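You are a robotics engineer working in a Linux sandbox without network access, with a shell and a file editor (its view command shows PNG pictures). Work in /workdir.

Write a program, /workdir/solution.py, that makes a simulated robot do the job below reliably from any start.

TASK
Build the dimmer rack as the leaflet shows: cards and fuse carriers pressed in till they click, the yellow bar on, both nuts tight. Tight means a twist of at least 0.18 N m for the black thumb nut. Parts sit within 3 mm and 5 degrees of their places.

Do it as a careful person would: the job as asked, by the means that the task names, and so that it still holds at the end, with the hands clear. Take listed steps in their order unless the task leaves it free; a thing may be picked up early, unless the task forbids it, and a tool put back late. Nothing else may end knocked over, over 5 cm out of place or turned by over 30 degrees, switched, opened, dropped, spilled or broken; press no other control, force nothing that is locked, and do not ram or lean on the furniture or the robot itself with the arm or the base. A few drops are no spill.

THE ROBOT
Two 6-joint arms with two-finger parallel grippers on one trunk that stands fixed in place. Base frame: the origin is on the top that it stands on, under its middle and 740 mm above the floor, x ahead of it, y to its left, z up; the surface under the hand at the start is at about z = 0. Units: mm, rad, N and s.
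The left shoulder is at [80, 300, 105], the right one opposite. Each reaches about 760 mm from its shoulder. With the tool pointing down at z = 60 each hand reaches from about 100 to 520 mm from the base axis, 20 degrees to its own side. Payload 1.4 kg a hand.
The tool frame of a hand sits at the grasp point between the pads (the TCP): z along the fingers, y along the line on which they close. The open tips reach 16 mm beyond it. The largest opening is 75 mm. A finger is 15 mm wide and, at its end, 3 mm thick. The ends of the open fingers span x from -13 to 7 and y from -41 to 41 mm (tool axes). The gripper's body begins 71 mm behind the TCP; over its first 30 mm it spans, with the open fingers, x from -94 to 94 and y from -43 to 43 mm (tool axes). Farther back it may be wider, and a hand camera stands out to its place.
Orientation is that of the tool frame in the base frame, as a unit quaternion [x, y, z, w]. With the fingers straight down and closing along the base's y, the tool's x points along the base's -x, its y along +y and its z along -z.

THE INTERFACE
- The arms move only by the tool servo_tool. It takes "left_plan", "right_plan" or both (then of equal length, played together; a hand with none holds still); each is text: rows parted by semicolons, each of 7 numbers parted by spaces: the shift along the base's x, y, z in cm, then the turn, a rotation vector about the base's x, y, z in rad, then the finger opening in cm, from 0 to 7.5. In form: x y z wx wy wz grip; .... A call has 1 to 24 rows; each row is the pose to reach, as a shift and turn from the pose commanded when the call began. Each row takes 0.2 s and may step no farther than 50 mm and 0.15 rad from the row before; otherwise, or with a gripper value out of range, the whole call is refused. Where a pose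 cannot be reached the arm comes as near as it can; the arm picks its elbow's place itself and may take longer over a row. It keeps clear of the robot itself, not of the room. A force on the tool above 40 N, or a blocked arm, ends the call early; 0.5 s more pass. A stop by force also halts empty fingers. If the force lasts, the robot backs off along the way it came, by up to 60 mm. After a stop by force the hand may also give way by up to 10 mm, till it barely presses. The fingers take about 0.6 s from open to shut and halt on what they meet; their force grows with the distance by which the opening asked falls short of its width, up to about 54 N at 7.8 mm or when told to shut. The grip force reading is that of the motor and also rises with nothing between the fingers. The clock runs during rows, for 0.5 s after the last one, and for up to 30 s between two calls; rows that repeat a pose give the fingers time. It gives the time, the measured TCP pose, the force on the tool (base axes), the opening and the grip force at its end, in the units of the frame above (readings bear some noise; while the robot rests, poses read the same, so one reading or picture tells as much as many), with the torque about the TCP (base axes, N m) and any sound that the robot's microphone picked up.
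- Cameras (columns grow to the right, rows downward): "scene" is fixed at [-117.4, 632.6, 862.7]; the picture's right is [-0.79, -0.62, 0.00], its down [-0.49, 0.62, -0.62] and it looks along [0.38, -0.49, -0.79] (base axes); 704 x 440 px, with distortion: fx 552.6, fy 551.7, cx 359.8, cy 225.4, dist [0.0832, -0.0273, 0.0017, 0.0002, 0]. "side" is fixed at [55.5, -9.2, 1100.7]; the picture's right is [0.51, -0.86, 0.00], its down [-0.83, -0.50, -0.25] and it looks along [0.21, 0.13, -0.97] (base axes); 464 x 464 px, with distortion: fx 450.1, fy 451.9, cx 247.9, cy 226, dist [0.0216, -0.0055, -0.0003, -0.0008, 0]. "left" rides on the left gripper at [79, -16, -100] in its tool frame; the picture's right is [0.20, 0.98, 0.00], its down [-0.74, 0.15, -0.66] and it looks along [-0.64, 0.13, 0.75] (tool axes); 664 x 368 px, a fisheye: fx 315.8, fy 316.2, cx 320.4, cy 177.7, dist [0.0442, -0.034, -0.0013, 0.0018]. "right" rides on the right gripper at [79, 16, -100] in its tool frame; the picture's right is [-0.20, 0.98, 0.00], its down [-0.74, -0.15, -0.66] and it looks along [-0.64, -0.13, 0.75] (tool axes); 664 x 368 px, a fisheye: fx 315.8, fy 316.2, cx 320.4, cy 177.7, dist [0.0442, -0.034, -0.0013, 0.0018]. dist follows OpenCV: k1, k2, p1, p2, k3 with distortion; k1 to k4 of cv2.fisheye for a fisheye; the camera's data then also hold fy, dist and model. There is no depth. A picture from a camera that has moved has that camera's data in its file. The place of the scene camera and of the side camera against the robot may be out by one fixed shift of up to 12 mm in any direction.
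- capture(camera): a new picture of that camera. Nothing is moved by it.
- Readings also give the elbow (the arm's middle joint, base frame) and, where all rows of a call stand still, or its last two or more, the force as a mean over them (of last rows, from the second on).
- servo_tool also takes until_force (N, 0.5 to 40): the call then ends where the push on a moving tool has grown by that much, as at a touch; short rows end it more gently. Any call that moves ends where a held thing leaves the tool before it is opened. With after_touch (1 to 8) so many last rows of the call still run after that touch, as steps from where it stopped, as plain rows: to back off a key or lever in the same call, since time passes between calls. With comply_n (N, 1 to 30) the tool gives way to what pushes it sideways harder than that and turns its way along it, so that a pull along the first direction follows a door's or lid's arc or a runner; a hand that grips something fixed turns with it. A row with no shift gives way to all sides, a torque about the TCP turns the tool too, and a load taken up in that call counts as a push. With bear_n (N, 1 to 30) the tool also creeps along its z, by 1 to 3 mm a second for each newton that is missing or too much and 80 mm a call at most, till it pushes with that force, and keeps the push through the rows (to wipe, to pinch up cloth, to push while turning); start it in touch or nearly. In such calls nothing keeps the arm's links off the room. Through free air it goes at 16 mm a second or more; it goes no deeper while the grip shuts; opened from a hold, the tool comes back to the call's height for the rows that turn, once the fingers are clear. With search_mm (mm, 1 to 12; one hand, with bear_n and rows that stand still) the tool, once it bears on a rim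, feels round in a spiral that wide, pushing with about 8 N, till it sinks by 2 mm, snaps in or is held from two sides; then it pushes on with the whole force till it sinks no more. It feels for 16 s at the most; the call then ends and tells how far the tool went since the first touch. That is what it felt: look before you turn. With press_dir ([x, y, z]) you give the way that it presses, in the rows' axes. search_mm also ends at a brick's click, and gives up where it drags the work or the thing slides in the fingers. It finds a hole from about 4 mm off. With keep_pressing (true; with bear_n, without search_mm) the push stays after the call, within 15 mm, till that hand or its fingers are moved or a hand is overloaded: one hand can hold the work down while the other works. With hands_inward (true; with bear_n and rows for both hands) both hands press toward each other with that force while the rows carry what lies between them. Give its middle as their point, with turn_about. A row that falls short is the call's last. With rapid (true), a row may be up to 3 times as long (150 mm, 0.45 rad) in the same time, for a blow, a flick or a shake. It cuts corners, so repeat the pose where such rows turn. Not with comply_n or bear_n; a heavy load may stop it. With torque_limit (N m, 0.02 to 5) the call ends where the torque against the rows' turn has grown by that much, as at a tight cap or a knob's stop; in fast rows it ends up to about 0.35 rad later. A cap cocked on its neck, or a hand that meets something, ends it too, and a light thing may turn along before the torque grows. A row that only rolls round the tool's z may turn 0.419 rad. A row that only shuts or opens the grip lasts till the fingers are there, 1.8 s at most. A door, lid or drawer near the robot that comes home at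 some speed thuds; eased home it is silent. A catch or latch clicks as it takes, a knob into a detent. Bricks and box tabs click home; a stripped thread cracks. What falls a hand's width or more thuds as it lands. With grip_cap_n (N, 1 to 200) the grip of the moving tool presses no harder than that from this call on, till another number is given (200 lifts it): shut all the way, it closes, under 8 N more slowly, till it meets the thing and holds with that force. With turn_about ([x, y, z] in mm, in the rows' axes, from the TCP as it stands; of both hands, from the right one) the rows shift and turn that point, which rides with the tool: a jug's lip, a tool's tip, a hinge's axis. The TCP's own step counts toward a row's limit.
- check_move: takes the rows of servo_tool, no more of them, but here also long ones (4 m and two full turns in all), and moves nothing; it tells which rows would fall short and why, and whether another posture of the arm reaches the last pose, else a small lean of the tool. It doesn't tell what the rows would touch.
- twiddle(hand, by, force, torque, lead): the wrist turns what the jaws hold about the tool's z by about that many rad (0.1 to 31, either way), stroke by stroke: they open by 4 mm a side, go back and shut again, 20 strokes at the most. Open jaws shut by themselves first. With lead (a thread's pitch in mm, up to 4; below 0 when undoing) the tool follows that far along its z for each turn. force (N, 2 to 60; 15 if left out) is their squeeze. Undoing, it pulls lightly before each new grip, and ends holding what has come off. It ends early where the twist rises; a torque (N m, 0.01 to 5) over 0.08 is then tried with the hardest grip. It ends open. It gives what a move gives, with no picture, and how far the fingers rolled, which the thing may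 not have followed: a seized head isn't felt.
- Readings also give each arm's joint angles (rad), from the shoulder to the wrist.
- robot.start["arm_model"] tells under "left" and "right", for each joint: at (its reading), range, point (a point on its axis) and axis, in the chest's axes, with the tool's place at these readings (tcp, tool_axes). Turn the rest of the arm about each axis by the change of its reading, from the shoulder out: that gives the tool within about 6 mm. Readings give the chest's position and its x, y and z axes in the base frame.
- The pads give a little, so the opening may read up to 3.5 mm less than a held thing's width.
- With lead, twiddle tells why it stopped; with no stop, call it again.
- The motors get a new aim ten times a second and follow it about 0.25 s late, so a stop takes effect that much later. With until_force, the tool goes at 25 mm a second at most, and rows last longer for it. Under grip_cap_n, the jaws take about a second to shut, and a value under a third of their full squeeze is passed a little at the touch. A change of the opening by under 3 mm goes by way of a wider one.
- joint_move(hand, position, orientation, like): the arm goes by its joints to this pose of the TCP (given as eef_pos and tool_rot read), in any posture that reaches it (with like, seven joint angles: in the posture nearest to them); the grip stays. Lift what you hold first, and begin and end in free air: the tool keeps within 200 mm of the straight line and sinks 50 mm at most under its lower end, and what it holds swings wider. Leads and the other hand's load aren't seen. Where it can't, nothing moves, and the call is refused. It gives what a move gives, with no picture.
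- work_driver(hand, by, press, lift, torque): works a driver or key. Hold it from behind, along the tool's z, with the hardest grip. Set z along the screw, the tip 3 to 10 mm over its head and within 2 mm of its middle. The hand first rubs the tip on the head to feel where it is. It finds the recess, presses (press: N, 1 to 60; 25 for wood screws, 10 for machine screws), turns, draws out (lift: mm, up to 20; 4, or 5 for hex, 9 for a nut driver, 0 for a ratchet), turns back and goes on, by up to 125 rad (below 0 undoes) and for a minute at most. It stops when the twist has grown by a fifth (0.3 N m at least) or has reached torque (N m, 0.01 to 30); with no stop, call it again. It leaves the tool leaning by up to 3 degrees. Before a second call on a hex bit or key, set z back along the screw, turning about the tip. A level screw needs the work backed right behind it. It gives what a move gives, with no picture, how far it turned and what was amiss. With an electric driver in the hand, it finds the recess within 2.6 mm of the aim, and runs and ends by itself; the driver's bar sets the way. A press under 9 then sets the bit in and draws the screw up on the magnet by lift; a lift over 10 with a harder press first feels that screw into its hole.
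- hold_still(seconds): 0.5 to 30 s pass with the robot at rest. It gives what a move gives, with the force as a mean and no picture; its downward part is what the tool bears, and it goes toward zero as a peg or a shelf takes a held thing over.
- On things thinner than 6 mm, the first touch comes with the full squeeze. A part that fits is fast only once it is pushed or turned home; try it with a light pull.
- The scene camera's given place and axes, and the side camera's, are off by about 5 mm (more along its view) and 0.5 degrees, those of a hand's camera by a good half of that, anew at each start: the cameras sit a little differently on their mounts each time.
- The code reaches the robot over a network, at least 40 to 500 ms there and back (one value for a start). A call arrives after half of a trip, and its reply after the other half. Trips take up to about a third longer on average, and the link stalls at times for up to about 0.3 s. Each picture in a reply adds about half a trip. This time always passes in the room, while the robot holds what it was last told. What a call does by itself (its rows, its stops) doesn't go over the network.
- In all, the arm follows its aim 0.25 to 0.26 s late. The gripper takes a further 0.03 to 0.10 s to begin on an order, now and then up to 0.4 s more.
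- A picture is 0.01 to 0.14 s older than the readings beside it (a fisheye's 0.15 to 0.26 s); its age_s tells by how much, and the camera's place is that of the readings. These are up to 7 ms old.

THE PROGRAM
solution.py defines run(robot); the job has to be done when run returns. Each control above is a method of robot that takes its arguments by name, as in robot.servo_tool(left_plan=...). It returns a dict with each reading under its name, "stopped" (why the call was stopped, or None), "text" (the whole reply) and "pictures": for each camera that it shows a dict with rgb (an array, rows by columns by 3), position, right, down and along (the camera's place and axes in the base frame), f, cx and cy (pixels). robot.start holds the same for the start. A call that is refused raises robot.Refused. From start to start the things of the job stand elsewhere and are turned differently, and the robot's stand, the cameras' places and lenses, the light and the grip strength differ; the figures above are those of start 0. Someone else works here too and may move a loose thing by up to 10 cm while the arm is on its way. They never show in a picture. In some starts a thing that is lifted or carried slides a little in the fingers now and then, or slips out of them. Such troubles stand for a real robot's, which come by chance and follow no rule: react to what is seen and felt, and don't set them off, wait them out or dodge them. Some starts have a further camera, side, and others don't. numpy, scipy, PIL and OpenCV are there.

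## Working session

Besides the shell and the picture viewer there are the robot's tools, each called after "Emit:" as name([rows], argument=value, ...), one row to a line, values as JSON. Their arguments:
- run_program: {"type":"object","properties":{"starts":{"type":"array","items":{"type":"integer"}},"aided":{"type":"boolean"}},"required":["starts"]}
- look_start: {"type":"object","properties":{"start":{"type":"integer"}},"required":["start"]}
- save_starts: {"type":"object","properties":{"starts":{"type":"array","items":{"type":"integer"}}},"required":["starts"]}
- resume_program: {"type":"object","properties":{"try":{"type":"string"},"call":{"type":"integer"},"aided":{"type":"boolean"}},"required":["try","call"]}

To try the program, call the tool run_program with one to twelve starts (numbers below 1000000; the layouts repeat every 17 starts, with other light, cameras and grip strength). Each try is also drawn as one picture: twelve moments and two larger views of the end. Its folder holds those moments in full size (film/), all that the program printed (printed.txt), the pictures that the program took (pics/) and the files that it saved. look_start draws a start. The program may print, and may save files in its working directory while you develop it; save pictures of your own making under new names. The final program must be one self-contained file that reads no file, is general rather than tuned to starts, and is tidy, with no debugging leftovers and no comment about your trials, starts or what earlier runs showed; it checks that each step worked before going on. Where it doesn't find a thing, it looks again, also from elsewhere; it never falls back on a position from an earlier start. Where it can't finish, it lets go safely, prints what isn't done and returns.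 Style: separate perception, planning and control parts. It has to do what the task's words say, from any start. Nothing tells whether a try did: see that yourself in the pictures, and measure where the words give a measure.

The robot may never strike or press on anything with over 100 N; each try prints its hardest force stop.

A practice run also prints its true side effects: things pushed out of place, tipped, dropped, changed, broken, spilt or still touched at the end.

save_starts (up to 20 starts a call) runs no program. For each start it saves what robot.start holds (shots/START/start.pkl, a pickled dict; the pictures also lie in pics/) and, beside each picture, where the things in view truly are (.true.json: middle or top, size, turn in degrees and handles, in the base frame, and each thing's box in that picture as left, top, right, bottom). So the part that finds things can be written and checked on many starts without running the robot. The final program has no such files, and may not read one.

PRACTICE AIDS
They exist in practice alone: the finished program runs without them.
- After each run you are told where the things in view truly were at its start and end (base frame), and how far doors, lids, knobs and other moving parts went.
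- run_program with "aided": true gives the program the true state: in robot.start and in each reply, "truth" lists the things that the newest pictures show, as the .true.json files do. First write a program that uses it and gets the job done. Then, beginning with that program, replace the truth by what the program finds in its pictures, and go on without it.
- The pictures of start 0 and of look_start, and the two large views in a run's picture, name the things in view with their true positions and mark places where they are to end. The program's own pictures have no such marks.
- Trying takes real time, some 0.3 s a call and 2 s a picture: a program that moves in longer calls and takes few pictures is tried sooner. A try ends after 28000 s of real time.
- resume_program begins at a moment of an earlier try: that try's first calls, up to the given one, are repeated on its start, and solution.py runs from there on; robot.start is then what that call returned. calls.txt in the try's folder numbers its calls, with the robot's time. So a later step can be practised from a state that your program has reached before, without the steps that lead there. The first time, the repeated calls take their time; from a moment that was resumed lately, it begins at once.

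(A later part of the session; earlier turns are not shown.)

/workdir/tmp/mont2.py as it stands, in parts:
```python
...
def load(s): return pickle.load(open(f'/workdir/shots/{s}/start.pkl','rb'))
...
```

```bash
cd /workdir && cat src/a_base.py src/b_shapes.py
```

```text
import math
import time

import cv2
import numpy as np
from scipy import ndimage
from scipy.spatial import ConvexHull
from scipy.spatial.transform import Rotation

# =====================================================================================
# Geometry helpers (mm, rad; poses are 4 x 4 matrices)
# =====================================================================================

EX, EY, EZ = np.eye(3)
HANDS = ("left", "right")


def unit(v):
    v = np.asarray(v, float)
    return v / np.maximum(np.linalg.norm(v, axis=-1, keepdims=True), 1e-12)


def rot(vector):
    return Rotation.from_rotvec(np.asarray(vector, float)).as_matrix()


def rotvec(matrix):
    return Rotation.from_matrix(matrix).as_rotvec()


def pose(R=np.eye(3), p=(0.0, 0.0, 0.0)):
    R, p = np.asarray(R, float), np.asarray(p, float)
    T = np.zeros(np.broadcast_shapes(R.shape[:-2], p.shape[:-1]) + (4, 4))
    T[..., :3, :3], T[..., :3, 3], T[..., 3, 3] = R, p, 1.0
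    return T


def shift(x=0.0, y=0.0, z=0.0):
    return pose(p=(x, y, z))


def spin(axis, angle):
    return pose(rot(np.multiply.outer(angle, axis)))


def inv(T):
    R = np.swapaxes(T[..., :3, :3], -1, -2)
    return pose(R, -(R @ T[..., :3, 3:])[..., 0])


def apply(T, points):
    """Points (n x 3) moved by a pose, or by each of a stack of poses."""
    points = np.asarray(points, float)
    if points.ndim == 1:
        return T[..., :3, :3] @ points + T[..., :3, 3]
    return points @ np.swapaxes(T[..., :3, :3], -1, -2) + T[..., None, :3, 3]


def moved(T, by):
    """The pose shifted along the axes that it is given in."""
    return pose(T[..., :3, :3], T[..., :3, 3] + by)


def frame(z, y_hint):
    """Axes with the given z and a y as near to the hint as can be."""
    z = unit(z)
    x = unit(np.cross(y_hint, z))
    return np.stack([x, np.cross(z, x), np.broadcast_to(z, x.shape)], axis=-1)


def gap_between(A, B):
    """Distance and angle between two poses."""
    return (float(np.linalg.norm(A[:3, 3] - B[:3, 3])),
            float(np.linalg.norm(rotvec(A[:3, :3] @ B[:3, :3].T))))


def blend(A, B, share):
    turn = rotvec(B[:3, :3] @ A[:3, :3].T)
    share = np.asarray(share, float)
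    return pose(rot(np.multiply.outer(share, turn)) @ A[:3, :3],
                A[:3, 3] + np.multiply.outer(share, B[:3, 3] - A[:3, 3]))


# =====================================================================================
# Arm kinematics. Both arms use one convention: yaw, three pitches, wrist yaw, roll.
# =====================================================================================

ARM_BASE = {"left": np.array([60.0, 300.0, 105.0]), "right": np.array([60.0, -300.0, 105.0])}
SHOULDER_OUT, UPPER_ARM, FOREARM, WRIST_LINK = 20.0, 264.0, (245.0, 60.0), 74.0
WRIST_TO_TCP = np.array([44.0, 0.0, 166.3])
TOOL_AT_ZERO = np.array([[0.0, 0.0, 1.0], [0.0, 1.0, 0.0], [-1.0, 0.0, 0.0]])
JOINT_LOW = np.array([-2.5, -1.5359, -1.5359, -1.5359, -1.5359, -2.0595])
JOINT_HIGH = np.array([2.5, 2.0595, 1.4835, 1.5359, 1.5359, 2.0595])


def joints_from_reading(hand, angles):
    a, side = angles, (1.0 if hand == "left" else -1.0)
    return np.array([-side * a[0], a[1], a[3] - math.pi / 2, a[4], side * (a[5] - math.pi / 2), -side * a[6]])


def axis_turn(axis, angle):
    c, s = np.cos(angle), np.sin(angle)
    i, j = (axis + 1) % 3, (axis + 2) % 3
    R = np.zeros(np.shape(angle) + (3, 3))
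    R[..., axis, axis], R[..., i, i], R[..., j, j], R[..., i, j], R[..., j, i] = 1.0, c, c, -s, s
    return R


def arm_chain(hand, q):
    """Shoulder, elbow, forearm end and wrist points, the joint axes and the tool's pose."""
    q = np.asarray(q, float)
    R1 = axis_turn(2, q[..., 0])
    R2 = R1 @ axis_turn(1, q[..., 1])
    R3 = R2 @ axis_turn(1, q[..., 2])
    R4 = R3 @ axis_turn(1, q[..., 3])
    R5 = R4 @ axis_turn(2, q[..., 4])
    tool = R5 @ axis_turn(0, q[..., 5]) @ TOOL_AT_ZERO
    shoulder = ARM_BASE[hand] + SHOULDER_OUT * R1[..., 0]
    elbow = shoulder + UPPER_ARM * R2[..., 2]
    fore = elbow + FOREARM[0] * R3[..., 0] + FOREARM[1] * R3[..., 2]
    wrist = fore + WRIST_LINK * R4[..., 0]
    points = np.stack([shoulder, elbow, fore, wrist], axis=-2)
    axes = np.stack([R1[..., 2], R1[..., 1], R1[..., 1], R1[..., 1], R4[..., 2], R5[..., 0]], axis=-2)
    return points, axes, pose(tool, wrist + tool @ WRIST_TO_TCP)


def forward(hand, q):
    return arm_chain(hand, q)[2]


def inverse(hand, T):
    """Joint angles for tool poses, and their least distance from a joint's end (below 0: out of reach)."""
    R = T[..., :3, :3]
    wrist = T[..., :3, 3] - R @ WRIST_TO_TCP - ARM_BASE[hand]
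    yaw = np.arctan2(wrist[..., 1], wrist[..., 0])
    M = axis_turn(2, -yaw) @ R @ TOOL_AT_ZERO.T
    wrist_yaw = np.arcsin(np.clip(M[..., 1, 0], -1, 1))
    pitch = np.arctan2(-M[..., 2, 0], M[..., 0, 0])
    pitch = np.where(pitch < -2.0, pitch + 2 * math.pi, pitch)
    roll = np.arctan2(-M[..., 1, 2], M[..., 1, 1])
    out = np.hypot(wrist[..., 0], wrist[..., 1]) - SHOULDER_OUT - WRIST_LINK * np.cos(pitch)
    up = wrist[..., 2] + WRIST_LINK * np.sin(pitch)
    span, fore = np.hypot(out, up), math.hypot(*FOREARM)
    cosine = (span ** 2 - UPPER_ARM ** 2 - fore ** 2) / (2 * UPPER_ARM * fore)
    bend = np.arccos(np.clip(cosine, -1, 1))
    shoulder = np.arctan2(out, up) - np.arctan2(fore * np.sin(bend), UPPER_ARM + fore * np.cos(bend))
    elbow = bend - math.atan2(FOREARM[0], FOREARM[1])
    q = np.stack([yaw, shoulder, elbow, pitch - shoulder - elbow, wrist_yaw, roll], axis=-1)
    margin = np.minimum(q - JOINT_LOW, JOINT_HIGH - q).min(axis=-1)
    return q, np.minimum(margin, np.where(cosine > 0.9, 3.0 * (0.96 - cosine), 1.0))


# =====================================================================================
# Shapes of the kit, the bench and the robot, as unions of convex solids.
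# The world frame lies on the bench under the middle of the kitting board, x ahead, z up.
# =====================================================================================

BOARD, MAT, GREY, BLACK, BLUE, RED, GREEN, PCB, YELLOW, ORANGE, PINK, METAL, ANY = range(13)


class Solid:
    """A convex solid. Its corners give its faces and edges; the top face may have a colour of its own."""

    def __init__(self, corners, colour, top=None, round_=False, traced=True):
        self.corners, self.traced = np.asarray(corners, float), traced
        planes = ConvexHull(self.corners).equations
        self.planes = planes[np.sort(np.unique(planes.round(4) + 0.0, axis=0, return_index=True)[1])]
        self.on_face = np.abs(self.corners @ self.planes[:, :3].T + self.planes[:, 3]).T < 1e-3
        self.colours = np.where(self.planes[:, 2] > 0.99, colour if top is None else top, colour)
        self.edges = []
        for i, j in zip(*np.where(np.triu(self.on_face.astype(int) @ self.on_face.T, 1) == 2)):
            a, b = self.corners[self.on_face[i] & self.on_face[j]]
            smooth = round_ and self.planes[i, :3] @ self.planes[j, :3] > 0.8
            self.edges.append((a, b, self.planes[i, :3], self.planes[j, :3], smooth))

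    def surface(self, step, rng):
        """Points spread over the faces: place, normal, colour and the area that each stands for."""
        rows = []
        for plane, on, colour in zip(self.planes, self.on_face, self.colours):
            corners = self.corners[on]
            along = max((corners[k] - corners[k - 1] for k in range(len(corners))), key=np.linalg.norm)
            along = min((b - a for a, b, n1, n2, _ in self.edges if max(n1 @ plane[:3], n2 @ plane[:3]) > 0.999),
                        key=lambda edge: -abs(unit(edge) @ along))
            axes = frame(plane[:3], along)
            flat = corners @ axes
            low, size = flat.min(axis=0), np.ptp(flat, axis=0)
            counts = np.maximum(np.round(size[:2] / step), 1).astype(int)
            grid = (np.stack(np.meshgrid(*map(np.arange, counts)), -1).reshape(-1, 2)
                    + rng.uniform(0.15, 0.85, (counts.prod(), 2)))
            points = (low + np.c_[grid * size[:2] / counts, np.zeros(len(grid))]) @ axes.T
            inside = (points @ self.planes[:, :3].T + self.planes[:, 3]).max(axis=1) < 1e-2
            rows += [(*p, *plane[:3], colour, size[0] * size[1] / len(grid)) for p in points[inside]]
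        return rows


def box(x, y, z, colour, **more):
    return Solid([(a, b, c) for a in x for b in y for c in z], colour, **more)


def cylinder(x, y, radius, z, colour, sides=16, **more):
    angles = np.arange(sides) * 2 * math.pi / sides
    radius *= 2 / (1 + math.cos(math.pi / sides))
    return Solid([(x + radius * math.cos(a), y + radius * math.sin(a), c) for a in angles for c in z],
                 colour, round_=True, **more)


class Body:
    """A rigid thing: its solids, points along its edges, and rays and distances against it."""

    def __init__(self, solids, edge_step=4.0):
        self.solids = solids
        self.planes = np.concatenate([s.planes for s in solids]).astype(np.float32)
        self.colours = np.concatenate([s.colours for s in solids])
        self.first = np.cumsum([0] + [len(s.planes) for s in solids])
        self.low = np.array([s.corners.min(axis=0) for s in solids])
        self.high = np.array([s.corners.max(axis=0) for s in solids])
        self.corners = np.concatenate([s.corners for s in solids])
        self.middle = (self.low.min(axis=0) + self.high.max(axis=0)) / 2
        self.radius = np.linalg.norm(self.corners - self.middle, axis=1).max()
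        rows = np.zeros((0, 13))
        for a, b, n1, n2, smooth in (edge for s in solids if s.traced for edge in s.edges):
            count = max(int(round(np.linalg.norm(b - a) / edge_step)), 1)
            points = a + np.outer((np.arange(count) + 0.5) / count, b - a)
            rows = np.r_[rows, np.c_[points, np.tile(np.r_[unit(b - a), n1, n2, smooth], (count, 1))]]
        rows = rows[self.distance(rows[:, :3] + 0.2 * (rows[:, 6:9] + rows[:, 9:12]), 2.0) > 0]
        self.edge, self.tangent, self.smooth = rows[:, :3], rows[:, 3:6], rows[:, 12] > 0
        self.sides = rows[:, 6:12].reshape(-1, 2, 3)

    def distance(self, points, within=60.0):
        """Signed distance of points from the body (never too large), at most the given bound."""
        flat = np.asarray(points, np.float32).reshape(-1, 3)
        best = np.full(len(flat), within, np.float32)
        if len(flat):
            x, y, z = np.ascontiguousarray(flat.T)
            low, high = self.low - within, self.high + within
            for k in np.where(((low < flat.max(axis=0)) & (high > flat.min(axis=0))).all(axis=1))[0]:
                near = np.flatnonzero((z < high[k, 2]) & (y > low[k, 1]) & (y < high[k, 1])
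                                      & (x > low[k, 0]) & (x < high[k, 0]) & (z > low[k, 2]))
                planes = self.planes[self.first[k]:self.first[k + 1]]
                outside = planes[:, :3] @ flat[near].T + planes[:, 3:]
                if len(planes) == 6:
                    depth = np.linalg.norm(np.maximum(outside, 0), axis=0) + np.minimum(outside.max(axis=0), 0)
                else:
                    depth = outside.max(axis=0)
                best[near] = np.minimum(best[near], depth)
        return best.reshape(np.shape(points)[:-1])

    def cast(self, origin, rays):
        """How far unit rays from one point go till they meet the body, and which face they meet."""
        depth, face = np.full(len(rays), np.inf), np.zeros(len(rays), int)
        rays = np.asarray(rays, np.float32)
        to_solid = (self.low + self.high) / 2 - origin
        spare = (to_solid ** 2).sum(axis=1) - ((self.high - self.low) ** 2).sum(axis=1) / 4
        aimed = to_solid.astype(np.float32) @ rays.T > np.where(spare > 0, np.sqrt(abs(spare)), -np.inf)[:, None]
        for k in np.where(aimed.any(axis=1))[0]:
            near = np.flatnonzero(aimed[k])
            planes = self.planes[self.first[k]:self.first[k + 1]]
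            slope = planes[:, :3] @ rays[near].T + 1e-12
            reach = -(planes[:, :3] @ origin + planes[:, 3])[:, None] / slope
            entry = np.where(slope < 0, reach, -np.inf)
            enters = entry.max(axis=0)
            hit = (enters > 0) & (enters < np.where(slope > 0, reach, np.inf).min(axis=0)) & (enters < depth[near])
            depth[near[hit]], face[near[hit]] = enters[hit], self.first[k] + entry[:, hit].argmax(axis=0)
        return depth, face

    def surface(self, step):
        """Rows of place, normal, colour and area for points on the outside of the body."""
        rng = np.random.default_rng(0)
        rows = np.array([row for s in self.solids for row in s.surface(step, rng)])
        return rows[self.distance(rows[:, :3] + 0.3 * rows[:, 3:6], 2.0) > 0]


SLOT_X, SLOT_Y, SEAT_Z = -24.0, (60.0, 30.0, 0.0, -30.0, -60.0), 20.0
RACK_TOP, GUIDE_TOP = 102.0, 100.0
STUDS, STUD_TOP = ((-66.0, 105.0), (-66.0, -105.0)), 123.0
SOCKETS, SOCKET_TOP = ((-110.0, 50.0), (-110.0, 0.0), (-110.0, -50.0)), 50.0
BOARD_TOP = 8.0
HANDLE, HANDLE_HALF = np.array([10.0, 0.0, 91.0]), np.array([22.0, 6.0, 9.0])


def fixture_solids():
    """The kitting board with its holders, and the rack's case on it."""
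    solids = [box((-150, 150), (-380, 380), (0, BOARD_TOP), BLACK, top=BOARD),
              box((-132, 32), (-120, 120), (BOARD_TOP, 18), GREY),
              box((-130, -80), (-80, 80), (18, 30), GREY),
              box((-80, -76), (-80, 80), (18, GUIDE_TOP), GREY, top=METAL),
              box((28, 32), (-80, 80), (18, GUIDE_TOP), GREY, top=METAL),
              box((-76, 28), (-80, 80), (18, 20), PCB, traced=False)]
    for side in (1, -1):
        solids.append(box((-80, 32), (80 * side, 120 * side), (18, RACK_TOP), GREY))
        for x in ((-139, -112), (13, 39)):
            solids.append(box(x, (101 * side, 127 * side), (BOARD_TOP, 14), GREY, traced=False))
    solids += [cylinder(x, y, 3, (RACK_TOP, STUD_TOP), METAL, sides=8) for x, y in STUDS]
    solids += [cylinder(x, y, 9, (30, SOCKET_TOP), BLACK) for x, y in SOCKETS]
    solids += [box(x, (y + side * 4, y + side * 8), (20, GUIDE_TOP), METAL)
               for y in SLOT_Y for side in (1, -1) for x in ((-76, -70.5), (22.5, 28))]
    solids += [box((x - 6, x + 6), (y - 6, y + 6), (BOARD_TOP, 44), GREY)
               for y in (310, 250, 190, -190, -250) for x in (44, -54)]
    solids += [box((-134, -106), (y - 4, y + 4), (BOARD_TOP, 22), GREY, traced=False) for y in (182, 322)]
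    solids += [cylinder(-115, y, 10, (BOARD_TOP, 30), PINK) for y in (-265, -300, -335)]
    solids += [cylinder(-115, y, 2.5, (BOARD_TOP, 20), GREY, sides=8, traced=False) for y in (-165, -220)]
    return solids


def card_solids(colour):
    """A card upright: x along its plate, y out of its solder side, z up from the end of its connector."""
    solids = [box((-50, 50), (-1, 1), (10, 80), PCB),
              box((-36, 12), (-2, 2), (0, 10), YELLOW),
              box((-56, 56), (-13, 13), (80, 82), colour),
              box(*zip(HANDLE - HANDLE_HALF, HANDLE + HANDLE_HALF), colour)]
    return solids + [box((-38, 36), (-5 if colour == GREEN else -14, -1), (20, 66), ANY, traced=False)]


def finger_solids(side, grow=0.0):
    """One finger in the tool's axes, its gripping face at y = 0."""
    def wedge(*levels):
        return Solid([(x, y * side, z) for z, back, front, thick in levels
                      for x in (back - grow, front + grow) for y in (-grow, thick + grow)], ANY)
    tip, neck = (13 + grow, -4, 5, 2.5), (-12, -30, 7, 8)
    return [wedge(tip, neck), wedge(neck, (-40, -62, 10, 20)), wedge((-40, -92, 10, 22), (-66, -92, 14, 30))]


FIXTURE = Body(fixture_solids(), edge_step=6.0)
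ROOM = Body([box((-425, 425), (-600, 600), (-200, 0), MAT, traced=False),
             box((425, 900), (-1200, 1200), (-200, 1500), ANY, traced=False),
             box((-1200, 900), (-1200, -600), (-200, 1500), ANY, traced=False),
             box((-425, 425), (610, 1400), (-200, 5), ANY, traced=False)])
LEAFLET = Body([Solid([(x, y, z) for y in (-210, 210) for x, z in ((-96, 0), (96, 0), (96, 265))],
                      ANY, traced=False)])
SHAPES = {
    "power card": Body(card_solids(RED)),
    "control card": Body(card_solids(GREEN)),
    "triac card": Body(card_solids(BLUE)),
    "fuse carrier": Body([cylinder(0, 0, 8, (22, 39.9), BLACK), cylinder(0, 0, 6, (39.9, 40), ORANGE),
                          cylinder(0, 0, 2.5, (0, 22), METAL, sides=8)], edge_step=2.5),
    "nut": Body([cylinder(0, 0, 13, (5, 15), BLACK, sides=20), cylinder(0, 0, 7, (0, 5), BLACK, sides=12)],
                edge_step=2.5),
    "bar": Body([box((-7, 7), (-118, 118), (0, 10), YELLOW)]
                + [cylinder(0, y, 3.5, (10, 10.05), ANY, sides=12) for y in (105, -105)]),
}
CARDS = ("power card", "control card", "triac card")
```

```bash
cd /workdir && cat src/c_view.py; cat dev/geo.py dev/sheet.py dev/explore_common.py
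```

```text
# =====================================================================================
# Perception, part 1: pictures of the hand cameras, their colours and their edges
# =====================================================================================

# Colours as blobs in (log red / green, log blue / green, log green), the board being white:
# colour, weight, middle, spread of each, and the three correlations.
COLOUR_BLOBS = np.array([
    (BOARD, 1.0, 0.0, 0.0, -0.05, 0.03, 0.03, 0.18, 0, 0, 0),
    (MAT, 1.0, -0.30, 0.24, -0.35, 0.05, 0.05, 0.2, 0, 0, 0),
    (GREY, 1.0, -0.02, 0.08, -0.8, 0.04, 0.06, 0.4, 0, 0, 0),
    (BLACK, 1.0, 0.0, 0.04, -1.35, 0.05, 0.06, 0.4, 0, 0, 0),
    (BLUE, 1.0, -0.45, 0.50, -0.8, 0.14, 0.12, 0.4, 0, 0, 0),
    (RED, 1.0, 0.8, 0.0, -1.0, 0.2, 0.08, 0.4, 0, 0, 0),
    (GREEN, 1.0, -0.5, -0.5, -0.5, 0.14, 0.14, 0.35, 0, 0, 0),
    (PCB, 0.8, -0.6, -0.35, -0.6, 0.18, 0.13, 0.4, 0, 0, 0),
    (PCB, 0.2, -0.25, -0.15, -0.1, 0.12, 0.08, 0.3, 0, 0, 0),
    (YELLOW, 1.0, 0.2, -0.8, -0.2, 0.1, 0.3, 0.4, 0, 0, 0),
    (ORANGE, 1.0, 0.45, -0.5, -0.35, 0.1, 0.2, 0.3, 0, 0, 0),
    (PINK, 1.0, 0.4, 0.1, -0.4, 0.1, 0.06, 0.3, 0, 0, 0),
    (METAL, 1.0, 0.0, 0.0, 0.0, 0.05, 0.06, 0.4, 0, 0, 0),
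])
COLOUR_SHARES = np.array([0.25, 0.25, 0.15, 0.1, 0.03, 0.02, 0.02, 0.08, 0.02, 0.01, 0.01, 0.03], np.float32)


def colour_features(rgb, white):
    logs = np.log(np.asarray(rgb, np.float32) / np.float32(white) + np.float32(0.05))
    return np.stack([logs[..., 0] - logs[..., 1], logs[..., 2] - logs[..., 1], logs[..., 1]], axis=-1)


def colour_likelihood(rgb, white):
    """How well pixels fit each colour; the last entry stands for an unknown colour."""
    features = colour_features(rgb, white).reshape(-1, 3)
    fits = np.zeros((ANY + 1, len(features)), np.float32)
    for colour, weight, *rest in COLOUR_BLOBS:
        a, b, c = rest[6:]
        root = np.linalg.cholesky(np.array([[1, a, b], [a, 1, c], [b, c, 1]]) * np.outer(rest[3:6], rest[3:6]))
        off = np.float32(np.linalg.inv(root)) @ (features - np.float32(rest[:3])).T
        tail = 1 / (1 + (off * off).sum(axis=0) / 5)
        fits[int(colour)] += np.float32(weight / root.diagonal().prod()) * (tail * tail) ** 2
    fits[ANY] = COLOUR_SHARES @ fits[:ANY] + 0.3
    return fits.T.reshape(np.shape(rgb)[:-1] + (ANY + 1,))


class Lens:
    """A fisheye lens."""

    def __init__(self, picture):
        self.focal = np.array([picture["f"], picture["fy"]], np.float32)
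        self.centre = np.array([picture["cx"], picture["cy"]], np.float32)
        self.k = [np.float32(k) for k in picture["dist"]]
        self.size = np.array(picture["rgb"].shape[1::-1])

    def stretch(self, angle):
        s, k = angle * angle, self.k
        return 1 + s * (k[0] + s * (k[1] + s * (k[2] + s * k[3])))

    def project(self, points):
        out = np.sqrt(points[..., 0] ** 2 + points[..., 1] ** 2) + 1e-6
        angle = np.minimum(np.arctan2(out, points[..., 2]), 1.5)
        return self.centre + self.focal * points[..., :2] * (angle * self.stretch(angle) / out)[..., None]

    def rays(self, pixels):
        flat = (pixels - self.centre) / self.focal
        out = angle = np.linalg.norm(flat, axis=-1, keepdims=True) + 1e-9
        for _ in range(5):
            angle = out / self.stretch(angle)
        return np.concatenate([flat / out * np.sin(angle), np.cos(angle)], axis=-1)

    def sees(self, pixels, border=3):
        return ((pixels > border) & (pixels < self.size - 1 - border)).all(axis=-1) & (
            np.linalg.norm((pixels - self.centre) / self.focal, axis=-1) < 1.0)


def cast(things, origin, rays):
    """Depth, colour and face number where rays first meet any of the things (pairs of body and pose)."""
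    depth, colour, face = np.full(len(rays), np.inf), np.full(len(rays), ANY), np.full(len(rays), -1)
    for number, (body, T) in enumerate(things):
        reach, met = body.cast(apply(inv(T), origin), rays @ T[:3, :3])
        nearer = reach < depth
        depth[nearer], colour[nearer] = reach[nearer], body.colours[met[nearer]]
        face[nearer] = 10000 * number + met[nearer]
    return depth, colour, face


class View:
    """One picture of a hand camera, with all that is known about how it was taken."""

    def __init__(self, rgb, lens, white, camera, robot_parts=()):
        self.rgb, self.lens, self.white = rgb, lens, white
        self.camera, self.robot_parts = camera, list(robot_parts)

    def sample(self, pixels):
        return cv2.remap(self.rgb.astype(np.float32), pixels.astype(np.float32), None, cv2.INTER_LINEAR,
                         borderMode=cv2.BORDER_REPLICATE)

    def outline(self, body, T, others):
        """The body's edge points that should show: index, pixel, normal, colours on both sides."""
        to_camera = inv(self.camera) @ T
        points = apply(to_camera, body.edge)
        facing = np.einsum("ijk,ik->ij", body.sides, unit(inv(to_camera)[:3, 3] - body.edge)) > 0
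        pixels = self.lens.project(points)
        along = self.lens.project(points + body.tangent @ to_camera[:3, :3].T) - pixels
        clear = np.linalg.norm(along, axis=1) * np.linalg.norm(points, axis=1) > 0.3 * self.lens.focal[0]
        index = np.flatnonzero(clear & self.lens.sees(pixels) & facing.any(axis=1)
                               & ~(body.smooth & facing.all(axis=1)))
        pixels, normals = pixels[index], unit(along[index]) @ [[0, 1], [-1, 0]]
        probes = pixels + np.multiply.outer([0, -0.9, 0.9], normals)
        depth, colour, face = (a.reshape(3, -1) for a in cast(
            [(body, T)] + list(others) + self.robot_parts, self.camera[:3, 3],
            self.lens.rays(probes.reshape(-1, 2)) @ self.camera[:3, :3].T))
        span = np.linalg.norm(points[index], axis=1)
        shown = (depth[0] > span - 0.6) & (depth[1:].min(axis=0) > span - 12) & (face[1] != face[2])
        return index[shown], pixels[shown], normals[shown], colour[1:, shown].T

    def find_edges(self, body, T, others, reach):
        """Seeks the body's edges within so many pixels. Gives for each edge point its place on the body,
        the plane through the camera on which it was seen, and how good the match is (0 to 1)."""
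        index, pixels, normals, colours = self.outline(body, T, others)
        if not len(index):
            return np.zeros((0, 3)), np.zeros((0, 3)), np.zeros(0)
        step = 0.5 if reach < 6 else 1.0
        pad, half = int(3 / step), int(round(0.5 / step + 0.01))
        offsets = np.arange(-int(reach / step) - pad, int(reach / step) + pad + 1) * step
        line = pixels[:, None] + offsets[:, None] * normals[:, None]
        beside = (normals @ [[0, 1], [-1, 0]])[:, None]
        rgb = (self.sample(line) + self.sample(line + beside) + self.sample(line - beside)) / 3
        level = ndimage.uniform_filter1d(rgb.mean(axis=2), 2 * pad + 1, axis=1) + 0.25 * np.mean(self.white)
        jump = np.linalg.norm(np.roll(rgb, -half, axis=1) - np.roll(rgb, half, axis=1), axis=2) / (2 * half * step)
        fits = colour_likelihood(rgb, self.white)
        odds = np.take_along_axis(fits, colours[:, None, :], axis=2)
        known = colours != ANY
        rival = np.where((colours[:, 0] != colours[:, 1])[:, None, None], odds[..., ::-1], 0) + fits[..., ANY:]
        belief = ndimage.uniform_filter1d(odds / (odds + 0.5 * rival), pad - 1, axis=1)
        before, after = np.roll(belief, pad // 2, axis=1), np.roll(belief, -(pad // 2), axis=1)
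        change = np.clip(((before - after) * [1, -1] * known[:, None]).sum(axis=2)
                         / np.maximum(known.sum(axis=1), 1)[:, None], 0, 1)
        match = np.where((colours[:, 0] == colours[:, 1])[:, None],
                         0.5 * before[..., 0] * after[..., 0], 0.12 + change) * known.any(axis=1)[:, None]
        peak = (jump >= np.roll(jump, 1, axis=1)) & (jump > np.roll(jump, -1, axis=1))
        score = (np.minimum(match * 1.3, 1) * np.tanh(jump / level / 0.12) * peak)[:, pad:-pad]
        best = (score * np.exp(-0.7 * (offsets[pad:-pad] / reach) ** 2)).argmax(axis=1)
        rows = np.arange(len(index))
        low, middle, high = (jump[rows, best + pad + k] for k in (-1, 0, 1))
        fine = np.clip(0.5 * (high - low) / np.maximum(2 * middle - low - high, 1e-6), -0.5, 0.5)
        found = pixels + (offsets[best + pad] + fine * step)[:, None] * normals
        planes = unit(np.cross(self.lens.rays(found), self.lens.rays(found + beside[:, 0])))
        return body.edge[index], planes, score[rows, best]


def edge_rows(to_camera, points, planes, focal):
    """Misfit of edge points in pixels, and how it changes with a shift and a turn in the body's axes."""
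    seen = apply(to_camera, points)
    scale = focal / np.linalg.norm(seen, axis=1)
    pull = planes @ to_camera[:3, :3] * scale[:, None]
    return (planes * seen).sum(axis=1) * scale, np.c_[pull, np.cross(points, pull)]


def nudge(T, step):
    return T @ pose(rot(step[3:]), step[:3])


def fit_pose(body, T, views, others=(), reaches=(8, 5, 3, 2), trust=(10.0, 0.2)):
    """Moves a body till its edges lie on those in the views, held to its first pose by a loose spring.
    Gives the pose, the share of its edges that were found there, and the information matrix."""
    first, spring = T, np.diag(np.repeat(1 / np.square(trust), 3))
    pivot = np.eye(6)
    pivot[:3, 3:] = np.cross(np.eye(3), body.middle).T
    spring = pivot.T @ spring @ pivot
    for reach in reaches:
        found = [view.find_edges(body, T, others, reach) for view in views]
        quality = np.concatenate([f[2] for f in found])
        for _ in range(4):
            rows = [edge_rows(inv(v.camera) @ T, f[0], f[1], v.lens.focal[0]) for v, f in zip(views, found)]
            misfit, slopes = (np.concatenate(part) for part in zip(*rows))
            weights = quality ** 2 / (1 + (misfit / max(reach / 4, 0.6)) ** 2) / max(reach / 3, 1)
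            information = slopes.T @ (slopes * weights[:, None])
            off = inv(first) @ T
            pulled = spring @ np.r_[off[:3, 3], rotvec(off[:3, :3])]
            T = nudge(T, -np.linalg.solve(information + spring, slopes.T @ (weights * misfit) + pulled))
    share = (np.minimum(quality / 0.3, 1) * (abs(misfit) < 1.2)).sum() / (len(misfit) + 5)
    return T, share, information
import sys
exec(open('/workdir/dev/mos.py').read())
for f in('b_shapes','c_view'): exec(open(f'/workdir/src/{f}.py').read())
LENS=Lens(dict(K,rgb=np.zeros((368,664,3))))
WH={('12','left'):(147,145,136),('12','right'):(147,146,138),('0','left'):(138,154,153),('0','right'):(155,150,147)}
def mkview(v,run):
    L=LOGS[run];e=L[v['name'][1]];h=e['cam']
    M=pose(np.array([[.2027,-.7385,-.643],[.9793,.153,.133],[0,-.6567,.7541]]) if h=='left' else np.array([[-.2027,-.7385,-.643],[.9793,-.153,-.133],[0,-.6567,.7541]]),[79,-16.3 if h=='left' else 16.3,-100.4])
    tool=v['T']@inv(M)
    w=View(v['rgb'],LENS,np.array(WH[run,h],float),v['T'],[(FING[s],tool@shift(0,s*37.5,0)) for s in(1,-1)]+[(PALM,tool)]);w.name=v['name'];w.good=v['good'];return w
FING={s:Body(finger_solids(s,3.5)) for s in(1,-1)};PALM=Body([box((-92,16),(-66,66),(-90,-54),ANY)])
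LOGS={r:pickle.load(open(f'/workdir/runs/004_start{r}/log.pkl','rb')) for r in('0','12')}
W=[mkview(v,v['name'][0]) for v in VIEWS]
def WV(*n): return [v for v in W if v.name==n][0]
def draw(view,things,others=(),sc=2,gamma=.7):
    im=cv2.resize((255*(view.rgb[...,::-1]/255)**gamma).astype(np.uint8),None,fx=sc,fy=sc,interpolation=cv2.INTER_CUBIC)
    for k,(b,T) in enumerate(things):
        i,px,n,c=view.outline(b,T,[t for j,t in enumerate(things) if j!=k]+list(others))
        for p in px: cv2.circle(im,tuple(np.round(((p+.5)*sc-.5)*16).astype(int)),12,(255,0,255),-1,cv2.LINE_AA,4)
    return im
I4=np.eye(4)
import pickle,cv2,numpy as np,sys
# usage: sheet.py run idx,idx,... [cols] [scale]
L=pickle.load(open(f'/workdir/runs/{sys.argv[1]}/log.pkl','rb'))
idx=eval('list('+sys.argv[2]+')');cols=int(sys.argv[3]) if len(sys.argv)>3 else 2;sc=float(sys.argv[4]) if len(sys.argv)>4 else 1
ims=[]
for i in idx:
    im=cv2.resize(L[i]['pic']['rgb'][::-1,::-1,::-1].copy(),(int(664*sc),int(368*sc)),interpolation=cv2.INTER_AREA if sc<1 else cv2.INTER_CUBIC)
    cv2.putText(im,str(i),(5,22),0,.7,(0,255,255),2);ims.append(im)
while len(ims)%cols: ims.append(np.zeros_like(ims[0]))
cv2.imwrite('/workdir/tmp/a.png',np.vstack([np.hstack(ims[i:i+cols]) for i in range(0,len(ims),cols)]))
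import pickle
CAM_MOUNT={}
def cam_pose(p): return pose(np.stack([p['right'],p['down'],p['along']],1),p['position'])
def tool_pose(r,h): return pose(Rotation.from_quat(r[h+'_tool_rot']).as_matrix(),r[h+'_eef_pos'])
HULL=np.array([[0,41,16],[0,-41,16],[94,43,-71],[94,-43,-71],[-94,43,-71],[-94,-43,-71],[100,16,-90],[100,-16,-90],[60,0,-90],[120,0,-120]],float)
class Ex:
    def __init__(s,robot):
        s.r=robot;st=robot.start;s.log=[];s.last=st
        s.mount={h:inv(tool_pose(st,h))@cam_pose(st['pictures'][h]) for h in HANDS}
        s.cmd={h:tool_pose(st,h) for h in HANDS};s.grip={h:7.5 for h in HANDS}
        s.things=[t for t in st['truth']]
        s.home={h:np.array([(1 if h=='left' else -1)*0.35,-0.3,-0.2,1.3,0,0]) for h in HANDS}
    def q(s,h): return inverse(h,s.cmd[h])[0]
    def clear(s,h,q):
        pts,_,T=arm_chain(h,q);P=np.concatenate([apply(T,HULL),pts[...,2:,:]-[0,0,45]],-2)
        floor=np.full(P.shape[:-1],50.)
        for t in s.things:
            c=t['centre']
            if 'card' in t['name']: floor=np.maximum(floor,np.where(np.hypot(P[...,0]-c[0],P[...,1]-c[1])<110,t['foot_top_z'][1]+20,0))
            if 'case' in t['name']: floor=np.maximum(floor,np.where((abs(P[...,0]-c[0])<120)&(abs(P[...,1]-c[1])<160),140,0))
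        floor=np.maximum(floor,(P[...,0]-520)*1.4+40)
        floor=np.maximum(floor,np.where((P[...,0]<130),220,0))
        return (P[...,2]-floor).min(-1)
    def path(s,h,qs):
        rows=[];q0=s.q(h)
        for q1 in qs:
            for n in range(1,60):
                T=forward(h,np.linspace(q0,q1,n+1))
                g=np.array([gap_between(T[i],T[i+1]) for i in range(n)])
                if g[:,0].max()<48 and g[:,1].max()<0.14: break
            rows+=list(T[1:]);q0=q1
        s.rows(h,rows)
    def rows(s,h,rows,**kw):
        for i in range(0,len(rows),24):
            C=s.cmd[h];part=rows[i:i+24]
            txt=';'.join(' '.join('%.4f'%v for v in [*(T[:3,3]-C[:3,3])/10,*rotvec(T[:3,:3]@C[:3,:3].T),s.grip[h]]) for T in part)
            r=s.r.servo_tool(**{h+'_plan':txt},**kw);s.cmd[h]=part[-1];s.last=r
            odd=[k for k in r if 'reach' in k]
            if r['stopped'] or odd: print('STOP',r['stopped'],[r[k] for k in odd])
        return r
    def goto(s,h,q):
        q0=s.q(h)
        if s.clear(h,np.linspace(q0,q,30)).min()>min(0,s.clear(h,q0))-5: return s.path(h,[q])
        for up in (0.15,0.3,0.5,0.7):
            d=np.array([0,-up,-up*.3,0,0,0])
            a,b=np.clip(q0+d,JOINT_LOW+.05,JOINT_HIGH-.05),np.clip(q+d,JOINT_LOW+.05,JOINT_HIGH-.05)
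            if s.clear(h,np.linspace(a,b,30)).min()>5: break
        s.path(h,[a,b,q])
    def view(s,h,target,az,el,dist,rng=np.random.default_rng(0)):
        n=6000
        d0=-np.array([np.cos(el)*np.cos(az),np.cos(el)*np.sin(az),np.sin(el)])
        d=unit(d0+rng.normal(0,.2,(n,3)));D=dist*np.exp(rng.normal(0,.15,n))
        ray=unit(np.stack([rng.normal(0,.15,n),rng.uniform(-.36,-.22,n),np.ones(n)],1))
        R=frame(d,rng.normal(0,1,(n,3)))@np.swapaxes(frame(ray,EY),1,2)
        T=pose(R,np.array(target)-d*D[:,None])@inv(s.mount[h])
        q,m=inverse(h,T);ok=(m>0.06)&(s.clear(h,q)>0)
        if not ok.any(): print('no view',h,target,az,el);return
        cost=np.linalg.norm(d-d0,axis=1)*2+abs(np.log(D/dist))*2+abs(ray[:,0])
        i=np.argmin(np.where(ok,cost,1e9));s.goto(h,q[i]);s.snap(h)
    def snap(s,h,cam=None):
        c=s.r.capture(camera=cam or h)
        s.log.append(dict(hand=h,cam=cam or h,pic=c['pictures'][cam or h],reading={k:v for k,v in s.last.items() if k not in('pictures','text','truth')},cmd=s.cmd[h],truth=c.get('truth')))
    def save(s): pickle.dump(s.log,open('log.pkl','wb'))
```

View /workdir/start0/pics/000_scene.png

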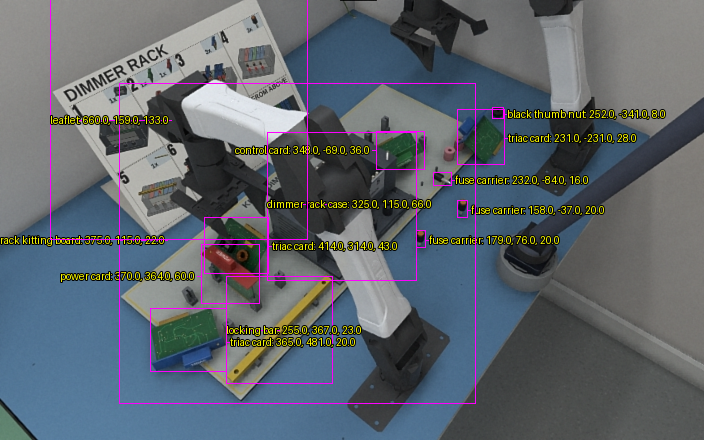

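```bash
cd /workdir && cat dev/mos.py dev/kfit.py dev/ex1.py; cat shots/0/pics/*scene.true.json | head -c 3500; ls shots/0 shots/0/pics runs/004_start0
```

```text
__name__='x'
exec(open('/workdir/dev/ba.py').read())
import warnings;warnings.simplefilter('ignore')
VIEWS=[]
for run in('004_start12','004_start0'):
    L=pickle.load(open(f'/workdir/runs/{run}/log.pkl','rb'));B=pickle.load(open(f'/workdir/runs/{run}/ba.pkl','rb'));mask={}
    for h in HANDS:
        st=np.stack([e['pic']['rgb'].max(2) for e in L if e['cam']==h]);mask[h]=1-cv2.dilate((np.percentile(st,90,axis=0)<95).astype(np.uint8),np.ones((7,7)))
    for k,i in enumerate(B['ids']):
        if B['good'][k]>=18: VIEWS.append(dict(name=(run[9:],i),T=shift(-B['c'][0],-B['c'][1])@B['Tg'][k],rgb=L[i]['pic']['rgb'],mask=mask[L[i]['cam']],good=B['good'][k],c=B['c']))
def V(*n): return [v for v in VIEWS if v['name']==n][0]
def mosaic(views,origin,ax,ay,w,h,s,step=10,gamma=.7,mincos=.0):
    st=[];n=np.cross(ay,ax)
    for v in views:
        o,m=ortho(v['rgb'],v['T'],origin,ax,ay,w,h,s);o=o.astype(np.float32);o[cv2.remap(v['mask'],m,None,cv2.INTER_NEAREST)==0]=np.nan
        if unit(v['T'][:3,3]-(origin+ax*w/2+ay*h/2))@n>mincos or len(views)==1: st.append(o)
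    im=np.nan_to_num(np.nanmedian(st,0));im=(255*(im/255)**gamma).astype(np.uint8)[...,::-1].copy()
    for d,ln,hor in((ax,w,1),(ay,h,0)):
        o=np.dot(origin,abs(d));sg=d.sum()
        for val in range(-500,500,step):
            p=int(round((val-o)*sg*s))
            if 0<=p<ln*s:
                big=val%(step*(2 if s*step>25 else 5))==0
                if hor:
                    cv2.line(im,(p,0),(p,10 if big else 5),(0,255,255))
                    if big: cv2.putText(im,str(val),(p-10,22),0,.38,(0,255,255))
                else:
                    cv2.line(im,(0,p),(10 if big else 5,p),(0,255,255))
                    if big: cv2.putText(im,str(val),(12,p+4),0,.38,(0,255,255))
    return im
__name__='x'
exec(open('/workdir/dev/ba.py').read())
from scipy.optimize import least_squares
def X6(x): return pose(rot(np.radians(x[3:])),x[:3])
def torque(h,q):
    pts,ax,T=arm_chain(h,q);tip=apply(T,np.array([30.,0,-100]))
    cm=[(pts[:,0]+pts[:,1])/2,(pts[:,1]+pts[:,2])/2,pts[:,2],pts[:,3],tip];m=[1.2,1.0,.4,.4,.8]
    org=[pts[:,0],pts[:,0],pts[:,1],pts[:,2],pts[:,3],pts[:,3]];first=[0,0,1,3,4,4]
    return np.stack([sum((np.cross(cm[k]-org[j],[0,0,-9.81e-3*m[k]])*ax[:,j]).sum(1) for k in range(first[j],5)) for j in range(6)],1)
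for run in sys.argv[1:]:
  L=pickle.load(open(f'/workdir/runs/{run}/log.pkl','rb'));B=pickle.load(open(f'/workdir/runs/{run}/ba.pkl','rb'))
  for h in HANDS:
    ks=[k for k,i in enumerate(B['ids']) if B['good'][k]>60 and L[i]['cam']==h]
    Tp=B['Tp'][ks];Tg=B['Tg'][ks];q=np.array([joints_from_reading(h,L[B['ids'][k]]['reading'][h+'_joint angles']) for k in ks])
    Ms=inv(forward(h,q))@Tp;M=pose(Rotation.from_matrix(Ms[:,:3,:3]).mean().as_matrix(),Ms[:,:3,3].mean(0));q=inverse(h,Tp@inv(M))[0];tau=torque(h,q)
    print(run,h,len(ks))
    for name,use in(('off+cam',[0,1]),('+base',[0,1,2]),('+sag',[0,1,3]),('+base+sag',[0,1,2,3]),('+gain',[0,1,4]),('base+gain',[0,1,2,4]),('base+sag+gain',[0,1,2,3,4])):
        def f(x):
            P=np.zeros((5,6));P[use]=x.reshape(-1,6)
            T=shift(*ARM_BASE[h])@X6(P[2])@shift(*-ARM_BASE[h])@forward(h,q+np.radians(P[0]+P[3]*tau+P[4]*q))@M@X6(P[1])
            return np.r_[(T[:,:3,3]-Tg[:,:3,3]).ravel(),200*rotvec(T[:,:3,:3]@np.swapaxes(Tg[:,:3,:3],1,2)).ravel(),(P*np.array([[.1]*6,[.2]*3+[2]*3,[.05]*3+[.2]*3,[.3]*6,[.2]*6]))[use].ravel()]
        r=least_squares(f,np.zeros(6*len(use)),loss='soft_l1');n=3*len(ks)
        print('  %-14s pos %.2f rot %.2f deg'%(name,r.fun[:n].std(),np.degrees(r.fun[n:2*n].std()/200)),*r.x.reshape(-1,6))
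def run(robot):
    t0=time.time()
    e=Ex(robot);D=math.radians
    for h in HANDS: e.goto(h,e.home[h])
    e.snap('left','scene');e.snap('left','side')
    get=lambda n:[t['centre'] for t in e.things if t['name']==n]
    lf=np.array(get('leaflet')[0]);rk=np.array(get('dimmer rack case')[0])
    for dy,dz in((0,0),(100,40),(-100,40),(100,-50),(-100,-50)): e.view('left',lf+[dz*.7,dy,dz],D(180),D(38),300 if dy==0 else 200)
    for az,el,dist in ((180,85,260),(180,55,260),(130,50,260),(90,55,260),(30,65,260),(180,80,170)): e.view('left',rk+[10,0,10],D(az),D(el),dist)
    for dy in(-90,90):
        e.view('left',rk+[0,dy,40],D(160),D(70),150)
    e.view('left',rk+[-60,0,-30],D(150),D(65),200)
    for c in get('power card'):
        for az,el in((90,40),(180,45),(-90,50),(130,80)): e.view('left',c,D(az),D(el),190)
    for c in get('triac card'):
        if c[1]>0:
            for az,el in((90,50),(180,50),(130,85)): e.view('left',c,D(az),D(el),180)
    e.view('left',get('locking bar')[0],D(90),D(70),220)
    e.goto('left',e.home['left'])
    for c in get('control card'):
        for az,el in((-90,45),(180,50),(-130,85)): e.view('right',c,D(az),D(el),180)
    for c in get('triac card'):
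        if c[1]<0:
            for az,el in((-90,50),(90,55),(0,70)): e.view('right',c,D(az),D(el),180)
    for c in get('fuse carrier'):
        for az,el in((-90,45),(-120,80)): e.view('right',c,D(az),D(el),150)
    for c in get('black thumb nut'):
        for az,el in((-90,45),(-120,80)): e.view('right',c,D(az),D(el),150)
    for az,el,dist in ((-130,50,260),(-90,55,260),(-40,65,260)): e.view('right',rk+[10,0,10],D(az),D(el),dist)
    e.save();print(len(e.log),time.time()-t0)
{"time_s": 0.0, "things": [{"name": "locking bar", "centre": [255.0, 367.0, 23.0], "size": [236.0, 14.0, 10.0], "yaw": -90.0, "tilt": 0, "foot_top_z": [18.0, 28.0], "box": [226, 276, 332, 383]}, {"name": "power card", "centre": [370.0, 364.0, 60.0], "size": [26.0, 112.0, 100.0], "yaw": -90.0, "tilt": 2, "foot_top_z": [10.0, 111.0], "box": [201, 244, 259, 303]}, {"name": "triac card", "centre": [365.0, 481.0, 20.0], "size": [26.0, 112.0, 100.0], "yaw": 151.0, "tilt": 87, "foot_top_z": [4.0, 35.0], "box": [150, 308, 226, 371]}, {"name": "control card", "centre": [348.0, -69.0, 36.0], "size": [26.0, 112.0, 100.0], "yaw": -154.0, "tilt": 79, "foot_top_z": [-7.0, 79.0], "box": [376, 131, 424, 169]}, {"name": "triac card", "centre": [231.0, -231.0, 28.0], "size": [26.0, 112.0, 100.0], "yaw": 7.0, "tilt": 57, "foot_top_z": [-11.0, 66.0], "box": [457, 109, 504, 164]}, {"name": "triac card", "centre": [414.0, 314.0, 43.0], "size": [26.0, 112.0, 100.0], "yaw": 90.0, "tilt": 127, "foot_top_z": [2.0, 85.0], "box": [204, 217, 268, 273]}, {"name": "fuse carrier", "centre": [179.0, 76.0, 20.0], "size": [16.0, 16.0, 40.0], "yaw": 116.0, "tilt": 0, "foot_top_z": [0.0, 40.0], "box": [416, 230, 425, 247]}, {"name": "fuse carrier", "centre": [158.0, -37.0, 20.0], "size": [16.0, 16.0, 40.0], "yaw": 29.0, "tilt": 0, "foot_top_z":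 [0.0, 40.0], "box": [457, 200, 467, 217]}, {"name": "fuse carrier", "centre": [232.0, -84.0, 16.0], "size": [16.0, 16.0, 40.0], "yaw": 90.0, "tilt": 90, "foot_top_z": [4.0, 27.0], "box": [433, 172, 451, 185]}, {"name": "black thumb nut", "centre": [252.0, -341.0, 8.0], "size": [26.0, 26.0, 15.0], "yaw": -17.0, "tilt": 0, "foot_top_z": [0.0, 15.0], "box": [492, 107, 503, 118]}, {"name": "black thumb nut", "centre": [470.0, 109.0, 16.0], "size": [26.0, 26.0, 15.0], "yaw": 91.0, "tilt": 0, "foot_top_z": [8.0, 23.0]}, {"name": "dimmer rack case", "centre": [325.0, 115.0, 66.0], "size": [240.0, 164.0, 115.0], "yaw": -90.0, "tilt": 0, "foot_top_z": [8.0, 123.0], "box": [267, 132, 416, 280]}, {"name": "rack kitting board", "centre": [375.0, 115.0, 22.0], "size": [760.0, 300.0, 44.0], "yaw": -90.0, "tilt": 0, "foot_top_z": [0.0, 44.0], "box": [119, 83, 475, 403]}, {"name": "leaflet", "centre": [660.0, 159.0, 133.0], "size": [420.0, 193.0, 265.0], "yaw": -96.0, "tilt": 0, "foot_top_z": [0.0, 265.0], "box": [50, -4, 307, 239]}]}runs/004_start0:
ba.pkl
calls.txt
film
film.png
log.pkl
pics
printed.txt
solution.py

shots/0:
pics
start.pkl

shots/0/pics:
000_left.json
000_left.png
000_left.true.json
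000_right.json
000_right.png
000_right.true.json
000_scene.json
000_scene.png
000_scene.true.json
000_side.json
000_side.png
000_side.true.json
```

```bash
cd /workdir && cat > dev/layouts.py <<'E'
import json,glob,numpy as np
def layout(s):
    things={}
    for f in glob.glob(f'/workdir/shots/{s}/pics/*.true.json'):
        for t in json.load(open(f))['things']:
            things[(t['name'],tuple(t['centre']))]=t
    return list(things.values())
if __name__=='__main__':
  for s in range(17):
    L=layout(s)
    for k in (s+17,s+34,s+51):
        have={(t['name'],tuple(t['centre'])) for t in L}
        L+=[t for t in layout(k) if (t['name'],tuple(t['centre'])) not in have]
    b=[t for t in L if 'kitting' in t['name']][0]['centre']
    print('--',s,'board',b[:2])
    for key in('card','fuse','nut'):
        print('   ',' | '.join('%s(%d,%d,%d)t%d y%d'%(t['name'][0] if key=='card' else '',*t['centre'],t['tilt'],t['yaw']) for t in L if key in t['name']))
E
python3 dev/layouts.py
```

```text
-- 0 board [375.0, 115.0]
    p(370,364,60)t2 y-90 | t(365,481,20)t87 y151 | c(348,-69,36)t79 y-154 | t(231,-231,28)t57 y7 | t(414,314,43)t127 y90
    (179,76,20)t0 y116 | (158,-37,20)t0 y29 | (232,-84,16)t90 y90
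    (252,-341,8)t0 y-17 | (470,109,16)t0 y91Traceback (most recent call last):
  File "/workdir/dev/layouts.py", line 14, in <module>
    b=[t for t in L if 'kitting' in t['name']][0]['centre']
      ~~~~~~~~~~~~~~~~~~~~~~~~~~~~~~~~~~~~~~~~^^^
IndexError: list index out of range
```

```bash
cd /workdir && python3 - <<'E'
import json,glob
for s in (1,2):
    print(glob.glob(f'shots/{s}/pics/*'))
    for f in glob.glob(f'shots/{s}/pics/*.true.json'):
        print(f,[t['name'] for t in json.load(open(f))['things']])
E
```

```text
['shots/1/pics/000_scene.png', 'shots/1/pics/000_left.json', 'shots/1/pics/000_left.png', 'shots/1/pics/000_side.true.json', 'shots/1/pics/000_scene.json', 'shots/1/pics/000_scene.true.json', 'shots/1/pics/000_right.true.json', 'shots/1/pics/000_right.png', 'shots/1/pics/000_left.true.json', 'shots/1/pics/000_side.json', 'shots/1/pics/000_right.json', 'shots/1/pics/000_side.png']
shots/1/pics/000_side.true.json ['locking bar', 'power card', 'triac card', 'control card', 'triac card', 'triac card', 'fuse carrier', 'fuse carrier', 'fuse carrier', 'black thumb nut', 'black thumb nut', 'scrap tray', 'red thumb nut', 'clamp bar', 'burnt module', 'heater controller block']
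shots/1/pics/000_scene.true.json ['locking bar', 'power card', 'triac card', 'control card', 'triac card', 'triac card', 'fuse carrier', 'fuse carrier', 'fuse carrier', 'black thumb nut', 'black thumb nut', 'scrap tray', 'red thumb nut', 'clamp bar', 'burnt module', 'heater controller block']
shots/1/pics/000_right.true.json ['locking bar', 'power card', 'triac card', 'control card', 'triac card', 'triac card', 'fuse carrier', 'fuse carrier', 'fuse carrier', 'black thumb nut', 'black thumb nut', 'scrap tray', 'red thumb nut', 'clamp bar', 'burnt module', 'heater controller block']
shots/1/pics/000_left.true.json ['locking bar', 'power card', 'triac card', 'control card', 'triac card', 'triac card', 'fuse carrier', 'fuse carrier', 'fuse carrier', 'black thumb nut', 'black thumb nut', 'scrap tray', 'red thumb nut', 'clamp bar', 'burnt module', 'heater controller block']
['shots/2/pics/000_scene.png', 'shots/2/pics/000_left.json', 'shots/2/pics/000_left.png', 'shots/2/pics/000_side.true.json', 'shots/2/pics/000_scene.json', 'shots/2/pics/000_scene.true.json', 'shots/2/pics/000_right.true.json', 'shots/2/pics/000_right.png', 'shots/2/pics/000_left.true.json', 'shots/2/pics/000_side.json', 'shots/2/pics/000_right.json', 'shots/2/pics/000_side.png']
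shots/2/pics/000_side.true.json ['locking bar', 'power card', 'triac card', 'control card', 'triac card', 'triac card', 'fuse carrier', 'fuse carrier', 'fuse carrier', 'black thumb nut', 'black thumb nut', 'dimmer rack case', 'rack kitting board', 'leaflet', 'scrap tray']
shots/2/pics/000_scene.true.json ['locking bar', 'power card', 'triac card', 'control card', 'triac card', 'triac card', 'fuse carrier', 'fuse carrier', 'fuse carrier', 'black thumb nut', 'black thumb nut', 'dimmer rack case', 'rack kitting board', 'leaflet', 'scrap tray']
shots/2/pics/000_right.true.json ['locking bar', 'power card', 'triac card', 'control card', 'triac card', 'triac card', 'fuse carrier', 'fuse carrier', 'fuse carrier', 'black thumb nut', 'black thumb nut', 'dimmer rack case', 'rack kitting board', 'leaflet', 'scrap tray']
shots/2/pics/000_left.true.json ['locking bar', 'power card', 'triac card', 'control card', 'triac card', 'triac card', 'fuse carrier', 'fuse carrier', 'fuse carrier', 'black thumb nut', 'black thumb nut', 'dimmer rack case', 'rack kitting board', 'leaflet', 'scrap tray']
```

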